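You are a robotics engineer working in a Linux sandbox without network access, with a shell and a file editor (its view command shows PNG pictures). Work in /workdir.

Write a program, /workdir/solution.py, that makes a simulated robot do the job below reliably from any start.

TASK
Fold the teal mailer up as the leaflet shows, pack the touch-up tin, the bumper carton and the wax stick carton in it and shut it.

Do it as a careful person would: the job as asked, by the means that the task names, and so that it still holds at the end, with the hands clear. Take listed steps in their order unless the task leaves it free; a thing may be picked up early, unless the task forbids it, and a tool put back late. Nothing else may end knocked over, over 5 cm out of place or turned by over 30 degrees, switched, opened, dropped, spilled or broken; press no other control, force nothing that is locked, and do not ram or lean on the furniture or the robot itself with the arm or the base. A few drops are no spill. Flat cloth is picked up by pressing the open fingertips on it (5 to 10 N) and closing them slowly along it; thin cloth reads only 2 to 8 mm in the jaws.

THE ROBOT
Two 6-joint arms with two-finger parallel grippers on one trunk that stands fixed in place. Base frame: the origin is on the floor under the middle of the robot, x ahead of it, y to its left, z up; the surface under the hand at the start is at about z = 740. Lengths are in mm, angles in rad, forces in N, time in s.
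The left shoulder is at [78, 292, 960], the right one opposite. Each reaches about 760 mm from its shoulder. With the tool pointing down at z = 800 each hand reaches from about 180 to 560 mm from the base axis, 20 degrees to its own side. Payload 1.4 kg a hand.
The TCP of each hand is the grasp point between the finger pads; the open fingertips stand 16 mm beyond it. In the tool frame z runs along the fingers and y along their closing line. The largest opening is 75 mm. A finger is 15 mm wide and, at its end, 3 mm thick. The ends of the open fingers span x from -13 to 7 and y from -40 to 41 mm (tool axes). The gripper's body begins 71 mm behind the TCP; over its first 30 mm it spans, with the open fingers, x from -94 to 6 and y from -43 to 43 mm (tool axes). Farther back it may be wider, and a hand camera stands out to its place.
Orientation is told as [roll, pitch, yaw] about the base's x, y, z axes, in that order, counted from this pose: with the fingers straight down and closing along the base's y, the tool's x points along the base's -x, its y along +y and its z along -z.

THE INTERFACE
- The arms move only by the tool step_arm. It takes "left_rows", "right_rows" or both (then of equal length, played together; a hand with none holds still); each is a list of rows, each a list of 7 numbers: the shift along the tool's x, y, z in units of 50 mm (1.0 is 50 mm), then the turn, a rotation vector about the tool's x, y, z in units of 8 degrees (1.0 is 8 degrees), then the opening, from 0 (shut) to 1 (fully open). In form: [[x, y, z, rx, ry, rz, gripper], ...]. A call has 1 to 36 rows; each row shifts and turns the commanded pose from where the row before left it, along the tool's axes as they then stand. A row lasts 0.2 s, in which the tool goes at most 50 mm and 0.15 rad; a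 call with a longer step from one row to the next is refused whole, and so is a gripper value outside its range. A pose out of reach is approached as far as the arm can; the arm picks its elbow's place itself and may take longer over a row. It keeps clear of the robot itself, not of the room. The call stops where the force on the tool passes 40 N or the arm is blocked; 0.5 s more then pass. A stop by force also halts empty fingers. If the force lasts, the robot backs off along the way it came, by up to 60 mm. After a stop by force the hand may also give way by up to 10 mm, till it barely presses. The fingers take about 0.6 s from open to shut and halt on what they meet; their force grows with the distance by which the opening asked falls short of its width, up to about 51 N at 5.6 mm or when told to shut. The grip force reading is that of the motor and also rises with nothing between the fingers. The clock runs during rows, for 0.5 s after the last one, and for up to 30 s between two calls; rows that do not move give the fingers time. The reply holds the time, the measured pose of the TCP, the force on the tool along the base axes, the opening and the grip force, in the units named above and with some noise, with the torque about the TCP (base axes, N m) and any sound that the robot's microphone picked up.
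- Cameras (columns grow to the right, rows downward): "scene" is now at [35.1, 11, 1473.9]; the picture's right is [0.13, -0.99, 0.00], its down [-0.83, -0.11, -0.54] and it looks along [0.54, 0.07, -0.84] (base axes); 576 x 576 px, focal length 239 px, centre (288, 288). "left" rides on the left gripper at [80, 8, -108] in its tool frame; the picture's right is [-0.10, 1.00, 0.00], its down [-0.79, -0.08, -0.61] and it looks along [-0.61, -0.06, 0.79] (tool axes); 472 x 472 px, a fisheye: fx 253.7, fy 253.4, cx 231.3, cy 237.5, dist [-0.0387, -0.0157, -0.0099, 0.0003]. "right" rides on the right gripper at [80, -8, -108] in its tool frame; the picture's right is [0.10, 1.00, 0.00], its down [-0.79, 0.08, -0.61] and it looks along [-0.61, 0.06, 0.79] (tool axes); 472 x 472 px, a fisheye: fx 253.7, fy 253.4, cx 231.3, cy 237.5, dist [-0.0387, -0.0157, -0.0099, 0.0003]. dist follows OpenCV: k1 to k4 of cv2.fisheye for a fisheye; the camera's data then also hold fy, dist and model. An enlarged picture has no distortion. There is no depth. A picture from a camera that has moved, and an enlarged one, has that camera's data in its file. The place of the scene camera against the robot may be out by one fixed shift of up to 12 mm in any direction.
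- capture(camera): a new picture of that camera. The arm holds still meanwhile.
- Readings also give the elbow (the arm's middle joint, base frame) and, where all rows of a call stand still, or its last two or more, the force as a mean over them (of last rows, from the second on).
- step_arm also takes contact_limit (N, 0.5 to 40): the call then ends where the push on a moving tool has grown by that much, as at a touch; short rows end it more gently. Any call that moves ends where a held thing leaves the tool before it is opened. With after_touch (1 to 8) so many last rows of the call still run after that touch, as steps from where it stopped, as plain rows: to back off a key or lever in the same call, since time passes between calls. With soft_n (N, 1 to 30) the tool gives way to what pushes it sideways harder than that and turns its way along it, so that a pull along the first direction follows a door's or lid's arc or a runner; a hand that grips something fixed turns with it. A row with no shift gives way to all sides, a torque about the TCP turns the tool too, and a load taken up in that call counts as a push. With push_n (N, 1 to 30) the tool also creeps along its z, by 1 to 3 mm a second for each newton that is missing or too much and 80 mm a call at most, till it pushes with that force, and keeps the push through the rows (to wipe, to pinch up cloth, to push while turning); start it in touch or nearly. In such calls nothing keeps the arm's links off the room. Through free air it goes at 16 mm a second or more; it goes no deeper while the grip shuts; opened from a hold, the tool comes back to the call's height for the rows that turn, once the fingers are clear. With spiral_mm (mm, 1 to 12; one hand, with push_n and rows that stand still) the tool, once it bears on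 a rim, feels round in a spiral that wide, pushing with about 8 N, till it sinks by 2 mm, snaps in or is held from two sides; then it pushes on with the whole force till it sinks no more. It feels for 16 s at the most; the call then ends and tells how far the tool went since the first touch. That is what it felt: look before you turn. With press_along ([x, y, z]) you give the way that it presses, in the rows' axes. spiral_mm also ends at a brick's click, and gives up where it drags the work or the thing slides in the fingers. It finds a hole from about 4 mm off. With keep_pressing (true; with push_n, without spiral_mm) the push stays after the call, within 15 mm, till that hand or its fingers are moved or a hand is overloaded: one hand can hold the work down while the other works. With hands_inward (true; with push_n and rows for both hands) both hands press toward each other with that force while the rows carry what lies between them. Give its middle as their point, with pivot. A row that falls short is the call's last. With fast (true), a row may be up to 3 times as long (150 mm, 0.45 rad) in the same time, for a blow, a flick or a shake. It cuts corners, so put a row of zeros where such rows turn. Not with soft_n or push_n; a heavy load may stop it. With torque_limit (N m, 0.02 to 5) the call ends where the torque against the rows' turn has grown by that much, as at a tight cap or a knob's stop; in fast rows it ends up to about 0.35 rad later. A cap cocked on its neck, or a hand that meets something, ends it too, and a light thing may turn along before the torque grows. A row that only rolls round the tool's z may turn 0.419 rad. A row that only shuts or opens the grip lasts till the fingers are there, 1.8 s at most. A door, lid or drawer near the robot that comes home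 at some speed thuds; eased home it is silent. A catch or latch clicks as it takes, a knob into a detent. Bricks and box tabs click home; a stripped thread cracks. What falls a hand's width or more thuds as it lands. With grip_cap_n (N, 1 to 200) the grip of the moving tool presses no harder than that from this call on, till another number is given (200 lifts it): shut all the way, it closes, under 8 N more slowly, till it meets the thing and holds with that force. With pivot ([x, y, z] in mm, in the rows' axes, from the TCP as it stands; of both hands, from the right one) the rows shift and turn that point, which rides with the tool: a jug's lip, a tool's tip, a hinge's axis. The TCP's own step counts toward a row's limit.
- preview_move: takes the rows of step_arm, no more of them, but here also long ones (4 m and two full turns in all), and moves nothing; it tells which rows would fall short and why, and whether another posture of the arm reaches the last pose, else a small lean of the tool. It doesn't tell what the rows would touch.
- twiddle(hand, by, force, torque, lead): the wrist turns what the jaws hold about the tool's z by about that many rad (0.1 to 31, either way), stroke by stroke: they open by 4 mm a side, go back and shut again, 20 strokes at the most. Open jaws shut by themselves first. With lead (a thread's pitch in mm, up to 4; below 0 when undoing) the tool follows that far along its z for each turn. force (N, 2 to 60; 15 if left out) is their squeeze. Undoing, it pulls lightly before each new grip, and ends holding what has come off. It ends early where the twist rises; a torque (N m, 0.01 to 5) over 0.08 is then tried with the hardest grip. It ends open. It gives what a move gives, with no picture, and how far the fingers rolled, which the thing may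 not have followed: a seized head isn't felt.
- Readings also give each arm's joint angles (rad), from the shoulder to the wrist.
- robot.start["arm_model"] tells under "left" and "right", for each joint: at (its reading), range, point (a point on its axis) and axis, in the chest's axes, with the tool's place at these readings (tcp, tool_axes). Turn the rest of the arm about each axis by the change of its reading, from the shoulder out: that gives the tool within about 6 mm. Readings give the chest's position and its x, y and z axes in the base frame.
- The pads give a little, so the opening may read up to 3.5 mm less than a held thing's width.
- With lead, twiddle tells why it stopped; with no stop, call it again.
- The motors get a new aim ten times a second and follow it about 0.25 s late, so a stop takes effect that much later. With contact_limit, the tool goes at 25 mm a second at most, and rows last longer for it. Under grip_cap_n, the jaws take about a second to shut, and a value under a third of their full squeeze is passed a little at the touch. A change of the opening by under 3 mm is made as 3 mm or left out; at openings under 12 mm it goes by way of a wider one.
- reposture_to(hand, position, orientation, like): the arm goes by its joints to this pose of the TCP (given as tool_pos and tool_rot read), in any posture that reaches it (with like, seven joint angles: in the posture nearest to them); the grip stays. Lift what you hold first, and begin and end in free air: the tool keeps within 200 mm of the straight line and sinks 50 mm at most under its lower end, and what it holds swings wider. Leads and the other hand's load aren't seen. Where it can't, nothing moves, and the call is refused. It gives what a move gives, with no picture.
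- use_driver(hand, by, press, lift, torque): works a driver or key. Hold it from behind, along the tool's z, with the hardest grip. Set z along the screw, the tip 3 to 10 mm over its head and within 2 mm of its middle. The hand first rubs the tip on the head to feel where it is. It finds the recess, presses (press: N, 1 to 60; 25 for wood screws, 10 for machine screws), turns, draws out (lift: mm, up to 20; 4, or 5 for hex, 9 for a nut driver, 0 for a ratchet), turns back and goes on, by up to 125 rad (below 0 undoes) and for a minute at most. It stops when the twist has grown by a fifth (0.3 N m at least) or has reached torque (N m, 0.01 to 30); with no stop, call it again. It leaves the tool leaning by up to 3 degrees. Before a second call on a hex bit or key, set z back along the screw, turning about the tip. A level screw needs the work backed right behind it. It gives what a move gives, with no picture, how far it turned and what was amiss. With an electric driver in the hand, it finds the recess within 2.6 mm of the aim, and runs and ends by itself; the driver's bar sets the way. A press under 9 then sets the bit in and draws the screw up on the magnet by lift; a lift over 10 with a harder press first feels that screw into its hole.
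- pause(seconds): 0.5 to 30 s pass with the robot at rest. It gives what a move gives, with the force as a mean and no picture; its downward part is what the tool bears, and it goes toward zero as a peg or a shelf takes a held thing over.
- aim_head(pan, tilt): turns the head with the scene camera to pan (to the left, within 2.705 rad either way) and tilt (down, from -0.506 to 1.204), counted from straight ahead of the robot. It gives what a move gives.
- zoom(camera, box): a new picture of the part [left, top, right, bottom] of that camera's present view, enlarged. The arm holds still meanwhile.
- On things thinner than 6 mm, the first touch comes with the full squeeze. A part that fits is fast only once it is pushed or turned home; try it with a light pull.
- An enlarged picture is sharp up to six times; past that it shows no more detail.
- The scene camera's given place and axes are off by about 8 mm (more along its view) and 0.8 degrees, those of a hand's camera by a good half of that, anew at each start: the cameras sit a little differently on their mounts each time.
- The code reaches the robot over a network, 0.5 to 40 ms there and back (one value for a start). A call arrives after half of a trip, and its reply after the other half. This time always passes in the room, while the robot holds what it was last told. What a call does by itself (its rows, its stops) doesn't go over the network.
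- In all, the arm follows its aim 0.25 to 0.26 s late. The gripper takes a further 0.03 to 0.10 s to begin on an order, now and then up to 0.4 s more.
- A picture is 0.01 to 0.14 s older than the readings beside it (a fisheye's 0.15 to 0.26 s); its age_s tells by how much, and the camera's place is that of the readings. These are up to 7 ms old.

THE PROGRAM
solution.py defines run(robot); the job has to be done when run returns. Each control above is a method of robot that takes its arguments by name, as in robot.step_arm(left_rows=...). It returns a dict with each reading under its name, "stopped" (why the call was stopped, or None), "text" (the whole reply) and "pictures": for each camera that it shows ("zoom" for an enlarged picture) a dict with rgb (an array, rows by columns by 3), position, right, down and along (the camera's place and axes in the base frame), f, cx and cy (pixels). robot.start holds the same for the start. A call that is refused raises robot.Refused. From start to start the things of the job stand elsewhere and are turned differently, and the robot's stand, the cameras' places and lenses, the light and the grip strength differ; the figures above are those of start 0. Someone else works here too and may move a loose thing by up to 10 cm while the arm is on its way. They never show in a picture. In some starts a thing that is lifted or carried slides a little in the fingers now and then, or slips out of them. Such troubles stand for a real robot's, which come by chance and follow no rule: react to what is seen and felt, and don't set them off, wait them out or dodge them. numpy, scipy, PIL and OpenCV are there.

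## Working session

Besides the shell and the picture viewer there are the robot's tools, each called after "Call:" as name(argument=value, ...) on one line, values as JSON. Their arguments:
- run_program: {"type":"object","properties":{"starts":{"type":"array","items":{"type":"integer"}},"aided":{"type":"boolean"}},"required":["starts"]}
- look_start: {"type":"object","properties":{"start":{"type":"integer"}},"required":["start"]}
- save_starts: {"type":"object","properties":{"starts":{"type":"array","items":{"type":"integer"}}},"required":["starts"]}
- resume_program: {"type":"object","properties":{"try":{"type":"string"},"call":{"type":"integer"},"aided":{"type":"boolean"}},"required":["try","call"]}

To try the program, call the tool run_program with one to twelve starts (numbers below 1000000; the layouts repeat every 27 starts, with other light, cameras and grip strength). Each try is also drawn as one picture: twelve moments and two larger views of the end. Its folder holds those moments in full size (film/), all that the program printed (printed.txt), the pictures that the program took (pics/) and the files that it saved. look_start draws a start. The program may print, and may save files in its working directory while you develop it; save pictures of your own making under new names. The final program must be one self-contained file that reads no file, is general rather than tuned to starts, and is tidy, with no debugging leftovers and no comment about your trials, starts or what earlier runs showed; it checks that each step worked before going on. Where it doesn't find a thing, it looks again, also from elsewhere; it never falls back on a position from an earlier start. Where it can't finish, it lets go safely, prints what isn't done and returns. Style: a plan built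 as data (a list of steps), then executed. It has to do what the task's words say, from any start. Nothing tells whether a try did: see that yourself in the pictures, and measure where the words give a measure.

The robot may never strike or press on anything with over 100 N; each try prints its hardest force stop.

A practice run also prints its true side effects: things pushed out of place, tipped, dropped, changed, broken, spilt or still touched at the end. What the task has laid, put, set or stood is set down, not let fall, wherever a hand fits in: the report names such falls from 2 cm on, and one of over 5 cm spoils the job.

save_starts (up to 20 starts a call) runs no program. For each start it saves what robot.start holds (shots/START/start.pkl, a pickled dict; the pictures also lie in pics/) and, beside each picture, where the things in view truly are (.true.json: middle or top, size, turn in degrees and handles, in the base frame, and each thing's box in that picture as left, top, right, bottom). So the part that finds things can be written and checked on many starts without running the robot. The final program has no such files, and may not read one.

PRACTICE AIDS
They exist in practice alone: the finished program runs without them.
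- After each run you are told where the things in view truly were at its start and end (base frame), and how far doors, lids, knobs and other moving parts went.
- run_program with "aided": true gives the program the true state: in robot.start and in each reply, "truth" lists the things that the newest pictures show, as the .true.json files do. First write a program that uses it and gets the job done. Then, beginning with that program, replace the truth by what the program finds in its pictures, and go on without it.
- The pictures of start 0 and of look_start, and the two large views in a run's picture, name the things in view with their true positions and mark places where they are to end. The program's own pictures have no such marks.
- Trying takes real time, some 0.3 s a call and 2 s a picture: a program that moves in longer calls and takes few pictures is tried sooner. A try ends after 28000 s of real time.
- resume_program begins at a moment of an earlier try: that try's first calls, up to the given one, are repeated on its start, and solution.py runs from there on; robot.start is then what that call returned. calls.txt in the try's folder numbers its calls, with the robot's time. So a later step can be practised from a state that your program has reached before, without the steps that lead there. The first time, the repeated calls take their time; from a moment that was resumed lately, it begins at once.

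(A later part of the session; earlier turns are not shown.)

```bash
cd /workdir && cat src/4_robot.py src/7_plan.py
```

```text
# ---- The arms ----

TIP = vec(2, 0, 16)  # the end of the shut fingers, in the tool's frame
OPEN = 75
FINGERTIP = vec(5.3, 39, 14.6)  # the corner of an open finger that the hand's camera sees, and its outlines in pixels
FINGERTIP_OUTLINES = {-1: [(-19, 27), (-2.2, 1.3), (0, 0), (2.4, 1.5), (6.7, 17), (7.2, 40)],
                      1: [(0, 40), (-2.9, 8), (-2.3, 1.5), (0, 0), (2.3, 1.3), (22, 28.5)]}


class Chain:
    """The kinematics of an arm, with errors of its joints' readings (`bias`) and of its place (`shift`)."""

    def __init__(self, model, chest):
        self.joints = [i for i, (low, high) in enumerate(model['range']) if high > low]
        self.zero, self.limits, points, axes = (np.array(model[key])[self.joints]
                                                for key in ('at', 'range', 'point', 'axis'))
        self.points, self.axes = points + chest, axes / norm(axes, axis=1)[:, None]
        self.tool = pose(from_axes(model['tool_axes']), np.add(model['tcp'], chest))
        self.comfortable = self.limits[:, 0] + vec(3, 3, 27, 3, 3, 3) * DEG, self.limits[:, 1] - 3 * DEG
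        self.bias, self.shift = np.zeros(6), np.zeros(3)

    def forward(self, q):
        """The tool's pose, its Jacobian and a point on each joint's axis."""
        X, axes, points = pose(p=self.shift), [], []
        for axis, point, angle in zip(self.axes, self.points, q + self.bias - self.zero):
            axes.append(X[:3, :3] @ axis)
            points.append(apply(X, point))
            R = rotation(axis * angle)
            X = X @ pose(R, point - R @ point)
        X, axes, points = X @ self.tool, np.array(axes), np.array(points)
        return X, np.vstack([np.cross(axes, X[:3, 3] - points).T, axes.T]), points

    def inverse(self, goal, q, tip=(0, 0, 0), limited=True):
        """Joint angles for a pose and the error left. Out of reach, the point `tip` keeps its place and the tool leans."""
        low, high = self.comfortable if limited else (q - 9, q + 9)
        q, weights = np.clip(q, low, high), vec(1, 1, 1, 40, 40, 40)
        for _ in range(60):
            X, J, _ = self.forward(q)
            error = np.r_[apply(goal, tip) - apply(X, tip), rotvec_of(goal @ inv(X))]
            J = np.vstack([J[:3] - skew(X[:3, :3] @ tip) @ J[3:], J[3:]]) * weights[:, None]
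            for _ in range(4):
                step = np.linalg.solve(J.T @ J + np.eye(6), J.T @ (weights * error))
                stuck = (q <= low) & (step < 0) | (q >= high) & (step > 0)
                if not stuck.any():
                    break
                J[:, stuck] = 0
            q = np.clip(q + step * min(1, .3 / (np.abs(step).max() + 1e-12)), low, high)
            if np.abs(step).max() < 1e-4:
                break
        return q, norm(np.r_[error[:3], error[3:] / DEG])


def hand_parts(hand, gap):
    """The gripper as convex bodies in the tool's frame."""
    side = -SIDE[hand]
    sections = [cuboid(xs, (gap / 2, gap / 2 + thickness), (z,)) for xs, thickness, z in
                (((-2, 5), 3, 16), ((-32, 6), 10, -28), ((-62, 6), 24, -57), ((-82, 6), 24, -57), ((-82, 6), 24, -71))]
    fingers = [np.vstack(sections[k:k + 2]) * (1, sign, 1) for sign in (1, -1) for k in (0, 1, 3)]
    body = [cuboid((-88, 5), (-43, 43), (-68, -88)), cylinder((-43.5, 0, -88), (-43.5, 0, -190), 29)]
    camera = [cylinder((-20, 0, -132), (85, 8 * side, -118), 6, 4),
              cuboid((-12, 12), (-12, 12), (-24, 0)) @ turn('y', -37.7).T + (80, 8 * side, -108)]
    return fingers + body, camera + [cuboid((-94, -65), (-13, 13), (-85, -112))]


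class Way:
    """A waypoint of the right hand; the left hand takes its mirror image.

    The tool's point `tip` goes to `at`, by `step` in a row at most. There the tool has the orientation `R` and the
    opening `gap` (None: as before) and exerts `force`, and the card's `creases` should have the given angles.
    """

    def __init__(self, at, R, gap=None, force=(0, 0, 0), tip=TIP, creases=None, step=25):
        self.at, self.R, self.gap, self.force, self.tip = vec(*at), R, gap, vec(*force), vec(*tip)
        self.creases, self.step = creases or {}, step

    def moved(self, shift, step=25):
        return Way(self.at + shift, self.R, self.gap, tip=self.tip, step=step)

    def of(self, hand):
        """The pose of the tip, the tip in the tool's frame and the force, for this hand."""
        across, tool = mirror(hand), vec(1, SIDE[hand], 1)
        return pose(across[:, None] * self.R * tool, self.at * across), self.tip * tool, self.force * across


class Arm:
    """One arm. Its soft joints are sent ahead of their goal by what friction, weight and the wanted force take."""

    STIFFNESS = vec(80, 80, 80, 12, 10, 10) * 1000  # N mm per rad

    def __init__(self, hand, start):
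        self.hand, side = hand, -SIDE[hand]
        self.motors, self.chain = (Chain(start['arm_model'][hand], start['chest position']) for _ in range(2))
        self.mount = pose(from_axes([(-.097 * side, .995, 0), (-.787, -.077 * side, -.612), (-.609, -.06 * side, .791)]),
                          (80, 8 * side, -108))
        self.calibrated = False
        self.read(start)
        self.home = self.goal = self.q
        self.sent, self.opening, self.tip = self.now, self.gap, TIP
        self.lead, self.load = np.zeros(6), np.zeros(3)

    @property
    def now(self):
        return self.chain.forward(self.q)[0]

    @property
    def wanted(self):
        return self.chain.forward(self.goal)[0]

    def read(self, reply):
        R = Rotation.from_euler('xyz', reply[f'{self.hand}_tool_rot']).as_matrix() @ DOWNWARD
        rough = np.array(reply[f'{self.hand}_joint angles'])[self.motors.joints]
        self.q = self.motors.inverse(pose(R, reply[f'{self.hand}_tool_pos']), rough, limited=False)[0]
        self.gap = reply[f'{self.hand}_finger_gap']

    def lag(self):
        """How far each joint trails its command when it turns down and when it turns up."""
        X, J, points = self.chain.forward(self.goal)
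        torque = np.zeros(6)
        for centre, mass, n in ((apply(X, (-35, 0, -110)), 1, 6), (points[3], .6, 3), (points[2], .9, 2)):
            torque[:n] += mass * 9.81e-3 * np.sum(np.cross(centre - points, (0, 0, -1)) * J[3:].T, 1)[:n]
        friction = vec(8.2, 6.7, 9.4, 13.6, 14.7, 14.3) + vec(0, 2.6, 2.3, 7.7, 15.8, 0) * np.abs(torque)
        sag = vec(0, .6, .3, 3.5, 11.4, 0) * torque
        return (-friction - sag) / 1000, (friction - sag) / 1000

    def command(self):
        """The pose and the opening to send for the present goal."""
        X, J, _ = self.chain.forward(self.goal)
        torque = J.T @ np.r_[self.load, np.cross(X[:3, :3] @ self.tip, self.load)]
        q = np.clip(self.goal + self.lead + torque / self.STIFFNESS, *(self.chain.limits + (.01, -.01)).T)
        return self.motors.forward(q)[0], self.opening

    def follow(self, X):
        """Takes a pose as the new goal and gives its command."""
        before, self.goal = self.goal, self.chain.inverse(X, self.goal, self.tip)[0]
        (low, high), lead = self.lag(), self.lead + 8 * (self.goal - before)
        self.lead = np.where(self.goal > before, np.minimum(lead, high), np.maximum(lead, low))
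        return self.command()

    def trim(self):
        """Gives a command that makes up for what the joints still miss of their goal."""
        error, (low, high) = self.goal - self.q, self.lag()
        lead = np.select([error > .0012, error < -.0012],
                         [np.maximum(self.lead + error, high), np.minimum(self.lead + error, low)], self.lead)
        self.lead = np.clip(lead, 2 * low, 2 * high)
        return self.command()

    def halt(self):
        """Takes the place where the arm has stopped as its goal."""
        self.goal, self.load = self.q, np.zeros(3)
        self.lead = self.motors.inverse(self.sent, self.q, limited=False)[0] - self.q

    def parts(self, q=None, gap=None):
        """The arm as convex bodies: those that its own camera sees, and the others, with the upper arm last."""
        X, J, points = self.chain.forward(self.q if q is None else q)
        seen, unseen = ([apply(X, part) for part in parts] for parts in hand_parts(self.hand, self.gap if gap is None else gap))
        wrist, pitch_axis, yaw_axis = apply(X, (-43.5, 0, -185)), J[3:, 3], J[3:, 4]
        out = yaw_axis * np.sign((wrist - points[3]) @ yaw_axis)
        return seen, unseen + [cylinder(wrist + 32 * out, wrist + 92 * out, 36) + 6 * X[:3, 2],
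                               cylinder(wrist - 45 * out, wrist + 45 * out, 25),
                               cylinder(points[3] - 33 * pitch_axis, points[3] + 33 * pitch_axis, 33),
                               cylinder(points[2], points[3], 30), cylinder(points[1], points[2], 35)]

    def parts_at(self, way, frame):
        """The corners of the forearm and hand at a waypoint; None if that is out of reach or too near the stand."""
        X, tip, _ = way.of(self.hand)
        q, error = self.chain.inverse(frame @ X @ pose(p=-tip), self.home, tip)
        corners = np.vstack(sum(self.parts(q, OPEN), [])[:-1])
        return corners if error < 1 and not ((corners[:, 0] < 197) & (corners[:, 2] < 920)).any() else None

    def calibrate(self, picture):
        """Corrects the camera's place on the hand by where it shows the open fingertips."""
        view, side = View(picture, self.mount), -SIDE[self.hand]
        shade = np.log(cv2.GaussianBlur(view.rgb[..., 1].astype(np.float32), (0, 0), .6) + 10)
        tips, pixels, clearness = np.array([FINGERTIP * (1, sign, 1) for sign in (-1, 1)]), [], []
        for sign, pixel in zip((-1, 1), view.pixels(tips)):
            points, normals = [], []
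            for a, b in itertools.pairwise(np.array(FINGERTIP_OUTLINES[sign * side]) * (side, 1)):
                count = int(min(norm(b - a) / 2 + 3, 10))
                points += [a + (b - a) * (i + .5) / count for i in range(count)]
                normals += [(b - a)[::-1] * (side, -side) / norm(b - a)] * count
            for span, step in ((20, 1), (1, .1)):
                trials = pixel + np.array(list(itertools.product(np.arange(-span, span + .01, step), repeat=2)))
                edge = trials[:, None] + points
                score = np.clip(view.sample(shade, edge + normals) - view.sample(shade, edge - normals), -.2, .9).mean(1)
                pixel = trials[score.argmax()]
            pixels.append(pixel)
            clearness.append(score.max())
        fit = least_squares(lambda shift: (view.pixels(tips - shift) - pixels).ravel(), np.zeros(3))
        if min(clearness) > .25 and np.abs(fit.fun).max() < 1.5:
            self.mount, self.calibrated = pose(p=fit.x) @ self.mount, True


# ---- The robot and what it knows ----

class Bot:
    """Moves and looks. A Kalman filter holds the errors of the mailer's place (3) and of each arm (6 joints, 3 shifts)."""

    def __init__(self, robot):
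        self.robot = robot
        self.arms = {hand: Arm(hand, robot.start) for hand in HANDS}
        for hand, arm in self.arms.items():
            arm.calibrate(robot.start['pictures'][hand])
        self.head_error = np.eye(4)
        self.errors = np.zeros(21)
        self.covariance = np.diag(np.r_[1, 1, .01, np.tile(np.r_[vec(.7, 1, 1, 3, 3, 4) * DEG, 6, 4, 3], 2)] ** 2)
        self.mailer, self.angles = None, dict.fromkeys(CREASES, 0.)
        self.site = None  # where the mailer is to lie
        self.near_limit = self.far_limit = None  # the table is known to be free between these distances
        self.items, self.packed, self.latched = {}, set(), set()
        self.hold = self.carried = None
        self.clicks = 0

    def where(self, hand):
        """The hand's tip in the mailer's frame, in the right hand's terms."""
        arm = self.arms[hand]
        return apply(inv(self.mailer) @ arm.now, arm.tip) * mirror(hand)

    def miss(self, hand, frame=None):
        """How far the hand's tip is from its goal, in the right hand's terms."""
        arm, frame = self.arms[hand], self.mailer if frame is None else frame
        return (apply(arm.now, arm.tip) - apply(arm.wanted, arm.tip)) @ frame[:3, :3] * mirror(hand)

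    def angle(self, hand, crease):
        return self.angles[crease if crease in PANELS else f'{hand} {crease}']

    def shape(self, hand, panel, **creases):
        """The pose of a panel in the right hand's terms, with some creases at other angles than now."""
        name, = sided(hand, {panel: None})
        flip = pose(np.diag(mirror(hand)))
        return flip @ fold({**self.angles, **sided(hand, creases)})[name] @ flip

    def take(self, reply):
        self.clicks += str(reply.get('heard')).count('click')
        for arm in self.arms.values():
            arm.read(reply)

    def wait(self, seconds):
        self.take(self.robot.pause(seconds=seconds))

    def go(self, hand, *ways, **how):
        """Moves one hand, or 'both' alike, through waypoints."""
        self.move({h: ways for h in HANDS if hand in (h, 'both')}, **how)

    def move(self, paths, frame=None, settle=1, trim=0, **options):
        """Moves the hands through their waypoints in step, rests for `settle` rows and trims up to `trim` times."""
        frame, commands = self.mailer if frame is None else frame, {hand: [] for hand in paths}
        for ways in zip(*paths.values()):
            legs, rows = [], 1
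            for hand, way in zip(paths, ways):
                arm = self.arms[hand]
                X, arm.tip, force = way.of(hand)
                start, end = arm.wanted @ pose(p=arm.tip), frame @ X
                rows = max(rows, math.ceil(norm(end[:3, 3] - start[:3, 3]) / way.step - .01),
                           math.ceil(norm(rotvec_of(inv(start) @ end)) / DEG / 6 - .01))
                legs.append((arm, start, end, arm.opening if way.gap is None else way.gap, frame[:3, :3] @ force))
                self.angles.update(sided(hand, way.creases))
            for arm, start, end, gap, force in legs:
                for t, opening, load in zip(sweep(0, 1, rows), sweep(arm.opening, gap, rows), sweep(arm.load, force, rows)):
                    arm.opening, arm.load = opening, load
                    commands[arm.hand].append(arm.follow(blend(start, end, t) @ pose(p=-arm.tip)))
        self.send({hand: rows + rows[-1:] * settle for hand, rows in commands.items()}, **options)
        for _ in range(trim):
            if astray := [hand for hand in paths if norm(self.miss(hand, frame)) > 1]:
                self.send({hand: [self.arms[hand].trim()] * 2 for hand in astray})

    def send(self, commands, **options):
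        """Plays equally long lists of commanded poses and openings, as rows that the robot accepts."""
        done, count = 0, len(next(iter(commands.values())))
        while done < count:
            rows, sent, numbers = {h: [] for h in commands}, {h: [self.arms[h].sent] for h in commands}, []
            while done < count and len(numbers) < 36:
                moves = {hand: inv(sent[hand][-1]) @ commands[hand][done][0] for hand in commands}
< truncated lines 273-276 >
...tion(twist), shift))
                    rows[hand].append(np.r_[shift / 50, twist / (8 * DEG), np.clip(commands[hand][done][1] / OPEN, 0, 1)].tolist())
                numbers.append(done)
                done += parts == 1
            reply = self.robot.step_arm(**{f'{hand}_rows': x for hand, x in rows.items()}, **options)
            self.take(reply)
            stop, fell_short = reply['stopped'] or '', self.note_sent(reply, sent)
            if 'left the tool' in stop:  # card that springs from the fingers ends a call too
                done = min(numbers[int(re.search(r'row (\d+)', stop)[1]) - 1] + 1, count - 1)
            elif stop or fell_short:
                for hand, arm in self.arms.items():
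                    if hand in commands or f'({hand} hand)' in stop:
                        arm.halt()
                raise Trouble('a hand was held up')

    def note_sent(self, reply, sent):
        """Keeps track of the pose that each arm was last told; true if a row fell short."""
        reports = {hand: re.search(r'row (\d+):.*?short by ([\d.]+) mm and ([\d.]+) rad',
                                   reply.get(f'{hand} hand out of reach, approached as far as the arm can', ''))
                   for hand in sent}
        last = min(int(report[1]) if report else len(sent[hand]) - 1 for hand, report in reports.items())
        for hand, report in reports.items():
            arm, (before, after) = self.arms[hand], sent[hand][last - 1:last + 1]
            if report and int(report[1]) == last:
                shift, twist = norm(after[:3, 3] - before[:3, 3]), norm(rotvec_of(inv(before) @ after)) + 1e-9
                missing = float(report[2]) / shift if shift > 100 * twist else float(report[3]) / twist
                after = blend(before, after, max(1 - missing, 0))
            arm.sent = after
        for hand, arm in self.arms.items():
            if reply['stopped'] and (hand in sent or f'({hand} hand)' in reply['stopped']):
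                arm.sent = arm.motors.forward(arm.q)[0]
        return any(reports.values())

    def reposture(self, hand, way, frame):
        """Sends an arm to a waypoint by its joints; whatever stopped it before, its command is then known again."""
        arm = self.arms[hand]
        X, arm.tip, arm.load = way.of(hand)
        arm.goal = arm.chain.inverse(frame @ X @ pose(p=-arm.tip), arm.home, arm.tip)[0]
        arm.lead = np.mean(arm.lag(), 0)
        sent, like = arm.command()[0], np.zeros(7)
        like[arm.motors.joints] = arm.goal
        orientation = Rotation.from_matrix(sent[:3, :3] @ DOWNWARD).as_euler('xyz')
        self.take(self.robot.reposture_to(hand=hand, position=sent[:3, 3].tolist(), orientation=orientation.tolist(),
                                          like=like.tolist()))
        arm.sent = sent

    def view(self, hand):
        """A new picture from a hand's camera."""
        arm, picture = self.arms[hand], self.robot.capture(camera=hand)['pictures'][hand]
        if not arm.calibrated and arm.gap > OPEN - 1:
            arm.calibrate(picture)
        return View(picture, arm.now @ arm.mount, sum(self.arms[OTHER[hand]].parts(), []), arm.parts()[0])

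    def head_view(self, centre, half_width):
        """A new enlarged picture from the head, of so many pixels to either side of a point."""
        whole = self.robot.capture(camera='scene')['pictures']['scene']
        u, v = View(whole, self.head_error @ camera_pose(whole)).pixels(centre)
        box = np.clip([u - half_width, v - half_width, u + half_width, v + half_width], 0, len(whole['rgb']))
        picture = self.robot.zoom(camera='scene', box=box.tolist())['pictures']['zoom']
        parts = [part for arm in self.arms.values() for part in sum(arm.parts(), [])]
        return View(picture, self.head_error @ camera_pose(picture), parts)

    def align_head(self, view):
        """Corrects the head camera's pose by where it shows the mailer."""
        fit = refine(view, inv(view.pose) @ self.mailer, np.diag(np.repeat([12, DEG], 3) ** 2), self.angles, self.slack())
        if agreement(fit) > .45:
            corrected = self.mailer @ inv(fit.pose)
            self.head_error, view.pose = corrected @ inv(view.pose) @ self.head_error, corrected

    def slack(self):
        return {name: .5 if abs(angle) < 1 else 3 for name, angle in self.angles.items()}

    def doubt(self, distance, angle):
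        self.covariance[:3, :3] += np.diag(vec(distance, distance, angle * DEG) ** 2)

    def place(self, mailer):
        """Takes a rough pose for the mailer and forgets the last one."""
        self.mailer, self.covariance[:3], self.covariance[:, :3] = mailer, 0, 0
        self.doubt(15, 2)

    def look(self, hand, loose=(), moved=1.5):
        """Looks at the mailer with a hand's camera, and searches round it if it is not as expected."""
        if not self.observe(hand, self.view(hand), loose, moved, enough=.6):
            view, expected = self.view(hand), self.mailer
            found = search(view, self.angles, expected, 130, 30)
            if not self.observe(hand, view, loose, 2 * moved, start=found) or not close(self.mailer, expected, 25, 8):
                raise Trouble('the mailer is not as expected')

    def observe(self, hand, view, loose=(), moved=1.5, start=None, enough=.45):
        """Corrects the mailer's place, its creases and the arm's errors by a picture; false if they do not fit it.

        `loose` tells by how many degrees some creases may be off, and `moved` how far the mailer may have slid.
        """
        arm, slack = self.arms[hand], {**self.slack(), **sided(hand, dict(loose))}
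        own = slice(3, 12) if hand == 'left' else slice(12, 21)
        self.doubt(moved, moved / 3)
        tool, J, _ = arm.chain.forward(arm.q)
        back = view.pose[:3, :3].T

        def twist_about(point):
            return np.block([[back, -back @ skew(view.pose[:3, 3] - point)], [0 * back, back]])

        H = np.zeros((6, 21))
        H[:, :3] = twist_about(self.mailer[:3, 3])[:, [0, 1, 5]]
        H[:, own] = -twist_about(tool[:3, 3]) @ np.c_[J, np.eye(6, 3)]
        backlash = twist_about(apply(tool, TIP)) * np.repeat([1.3, .4 * DEG], 3)
        spread = H @ self.covariance @ H.T + backlash @ backlash.T
        fit = best_fit(view, self.mailer, spread, self.angles, slack, start)
        if agreement(fit) < enough:
            return False
        gain = self.covariance @ H.T @ inv(spread)
        change = gain @ fit.twist
        self.covariance -= gain @ (spread - fit.covariance) @ gain.T
        self.errors += change
        self.mailer = flat(*(self.mailer[:2, 3] + change[:2]), yaw_of(self.mailer) + change[2] / DEG)
        for each, part in zip(self.arms.values(), change[3:].reshape(2, 9)):
            each.chain.bias, each.chain.shift = each.chain.bias + part[:6], each.chain.shift + part[6:]
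        # Whatever the filter leaves unexplained is taken up by the shift, so that the tip is right where it is now.
        arm.chain.shift = self.errors[own][6:].copy()
        arm.chain.shift += apply(self.mailer @ inv(arm.mount @ fit.pose), arm.tip) - apply(arm.now, arm.tip)
        self.angles.update({name: fit.angles[name] for name in CREASES
                            if slack[name] > 1 and fit.spread[name] < .7 * slack[name]})
        return True


# ---- The plan ----

Step = namedtuple('Step', 'stage name hold work done')


def bent(least, *creases):
    return lambda bot: all(bot.angles[name] >= least for name in creases)


def pressed(wall):
    """A wall that has been pressed hard enough stands nearly upright, and the table has bent its ears back."""
    return lambda bot: bot.angles[wall] >= 60 and bot.angles[f'right {wall} ear'] < -30


def edge_up(hand, panel, least):
    return lambda bot: edge_height(bot, hand, panel) >= least


def at_site(bot):
    return close(bot.mailer, bot.site, 25, 8)


def either(*checks):
    return lambda bot: any(check(bot) for check in checks)


def side_steps(hand, hold):
    stage = f'{hand} side'
    return [Step(stage, f'lift the {hand} side off the table', hold, (lift_edge, hand, 'inner', 15, 49, 24),
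                 either(edge_up(hand, 'inner', 13), bent(15, f'{hand} outer'))),
            Step(stage, f'roll the {hand} side wall and latch it', hold, (roll_side, hand), lambda bot: hand in bot.latched)]


ON_WING = Anchor('left', (105, 186), aim(270, 15, 90), 50)
ON_BASE = Anchor('left', (60, 0), aim(0, 27, 134), 0)
ON_FRONT = Anchor('left', (10, -72), aim(0, 24, 158), 0, force=20, approach=110)
ON_SIDE = Anchor('left', (210, 0), aim(270), 50)
ON_SIDE_HARD = Anchor('left', (174, 2), aim(0, 35, 180), 44, force=26, approach=110)
BETWEEN_WALLS = {hand: Anchor(hand, (50, 0), aim(0, 26, 180), 30, spread=OPEN) for hand in HANDS}
IN_BOX = {hand: Anchor(hand, (u, -18), aim(0, 17, 172), 0, approach=110) for hand, u in (('left', 55), ('right', 60))}
ON_TUCK = {hand: LidHold(hand) for hand in HANDS}
LIFT_LEFT, ROLL_LEFT = side_steps('left', IN_BOX['right'])

PLAN = [
    Step('blank', 'find the mailer and the things', None, (locate,), lambda bot: bot.near_limit is not None),
    Step('blank', 'lay the blank square', None, (square_up,), lambda bot: bot.site is not None and at_site(bot)),
    Step('blank', 'lift a wing off the table', ON_WING, (lift_edge, 'right', 'wing', 20, 50), edge_up('right', 'wing', 19)),
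    Step('blank', 'raise the back wall', ON_BASE, (raise_back, 'right'), bent(35, 'back')),
    Step('walls', 'slide the blank forward', None, (make_space,), at_site),
    Step('walls', 'raise the front wall', ON_FRONT, (raise_front, 'right'), bent(15, 'front')),
    Step('walls', 'crease the back wall', ON_SIDE, (crease_back, 'right'), pressed('back')),
    Step('walls', 'lean the lid back', ON_SIDE, (push_wing, 'right', 25, {'back': 72, 'wing': 20}),
         lambda bot: bot.angles['back'] < 88),
    Step('walls', 'crease the front wall', ON_SIDE_HARD, (crease_front, 'right'), pressed('front')),
    *[Step('left side', f'fold the {hand} {ear} in', BETWEEN_WALLS[OTHER[hand]], (fold_flap, hand, ear),
           bent(70, f'{hand} {ear}')) for hand in ('right', 'left') for ear in ('back ear', 'front ear')],
    LIFT_LEFT,
    Step('left side', 'stand the back wall upright', IN_BOX['right'], (straighten, 'left', 'back', 89), bent(82, 'back')),
    Step('left side', 'stand the front wall upright', IN_BOX['right'], (straighten, 'left', 'front', 90), bent(82, 'front')),
    ROLL_LEFT,
    Step('right side', 'push the right wing out of the way', IN_BOX['left'],
         (push_wing, 'right', 45, {'wing': -32, 'lid': -6}), lambda bot: bot.angles['right wing'] < 15),
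    *side_steps('right', IN_BOX['left']),
    Step('packing', 'find the things', None, (locate,), lambda bot: len(bot.items) + len(bot.packed) == len(SIZES)),
    *[Step('packing', f'pack the {name}', None, (pack, name), lambda bot, name=name: name in bot.packed) for name in BERTHS],
    *[Step('lid', f'fold the {hand} wing in', ON_TUCK[OTHER[hand]], (fold_flap, hand, 'wing'), bent(75, f'{hand} wing'))
      for hand in HANDS],
    Step('lid', 'bend the tuck flap', ON_TUCK['left'], (bend_tuck, 'left'), bent(30, 'tuck')),
    Step('lid', 'shut the lid', ON_TUCK['left'], (shut_lid, 'right'), bent(86, 'lid')),
]
TRIES = 4


def change_hold(bot, hold):
    """Ends the present hold, brings both hands to their sides of the mailer and takes the new hold."""
    if bot.hold:
        bot.go(OTHER[bot.hold.hand], READY, settle=0)
        bot.hold.release(bot)
    if bot.site is not None and at_site(bot):
        bot.go('both', READY, settle=0)
    bot.hold = hold
    if hold:
        hold.take(bot)


def perform(bot, step):
    if step.hold is not bot.hold or step.hold is None:
        change_hold(bot, step.hold)
    work, *arguments = step.work
    work(bot, *arguments)
    if not step.done(bot):
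        raise Trouble('it does not look right')


def withdraw(bot, hand):
    """Opens a pinch, and draws a hand that is low back along its fingers."""
    arm = bot.arms[hand]
    tip = inv(DESK) @ arm.now @ pose(p=TIP)
    at, R = tip[:3, 3] * mirror(hand), mirror(hand)[:, None] * tip[:3, :3] * (1, SIDE[hand], 1)
    if arm.opening == 0 and arm.gap > .5 and not (bot.carried and bot.carried.hand == hand):
        bot.go(hand, Way(at, R, min(arm.gap + 16, OPEN)), frame=DESK, settle=3, grip_cap_n=200)
    if at[2] < 260:
        bot.go(hand, Way(at - 40 * R[:, 2], R, step=8), Way(at - 110 * R[:, 2], R, step=15), frame=DESK)


def let_go(bot):
    """Frees both hands, the holding one last, and sets what is carried back where it came from."""
    holder, bot.hold = bot.hold and bot.hold.hand, None
    for hand in sorted(HANDS, key=lambda h: h == holder):
        with contextlib.suppress(Trouble, bot.robot.Refused):
            withdraw(bot, hand)
    if bot.carried:
        hand, _, frame, lean = bot.carried
        with contextlib.suppress(Trouble, bot.robot.Refused):
            bot.go(hand, item_way(130, lean), frame=frame)
            set_down(bot, frame)
            withdraw(bot, hand)
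    for hand in HANDS:
        with contextlib.suppress(Trouble, bot.robot.Refused):
            bot.go(hand, ASIDE, frame=DESK)
        with contextlib.suppress(bot.robot.Refused):
            bot.reposture(hand, ASIDE, DESK)


def recover(bot):
    """Lets go, looks at everything afresh and restores the room to work in."""
    let_go(bot)
    locate(bot, disturbed=bot.site is not None)
    if bot.site is not None and not bot.latched and not lies_flat(bot):
        clear(bot, [WORK_ZONE])
        if not at_site(bot) and all(bot.angle(hand, 'outer') + bot.angle(hand, 'inner') < 25 for hand in HANDS):
            slide_to(bot, bot.site)


def execute(bot, plan):
    """Works through the plan and gives the steps that are left undone.

    After trouble it goes back to the beginning of that stage, and passes over the steps whose checks still hold.
    """
    index, reached, failures, troubled = 0, -1, Counter(), False
    while index < len(plan):
        step = plan[index]
        try:
            if troubled:
                recover(bot)
                index, troubled = next(i for i, other in enumerate(plan) if other.stage == step.stage), False
                continue
            if index > reached or not step.done(bot):
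                reached = max(reached, index)
                perform(bot, step)
            index += 1
        except (Trouble, bot.robot.Refused) as trouble:
            print(f'Trouble in the step "{step.name}": {trouble}.')
            failures[step.name] += 1
            troubled = True
            if failures[step.name] == TRIES:
                return plan[index:]
    return []


def run(robot):
    bot = Bot(robot)
    try:
        undone = execute(bot, PLAN)
    finally:
        let_go(bot)
    print('Not done: ' + '; '.join(step.name for step in undone) + '.' if undone else 'The mailer is packed and shut.')
```

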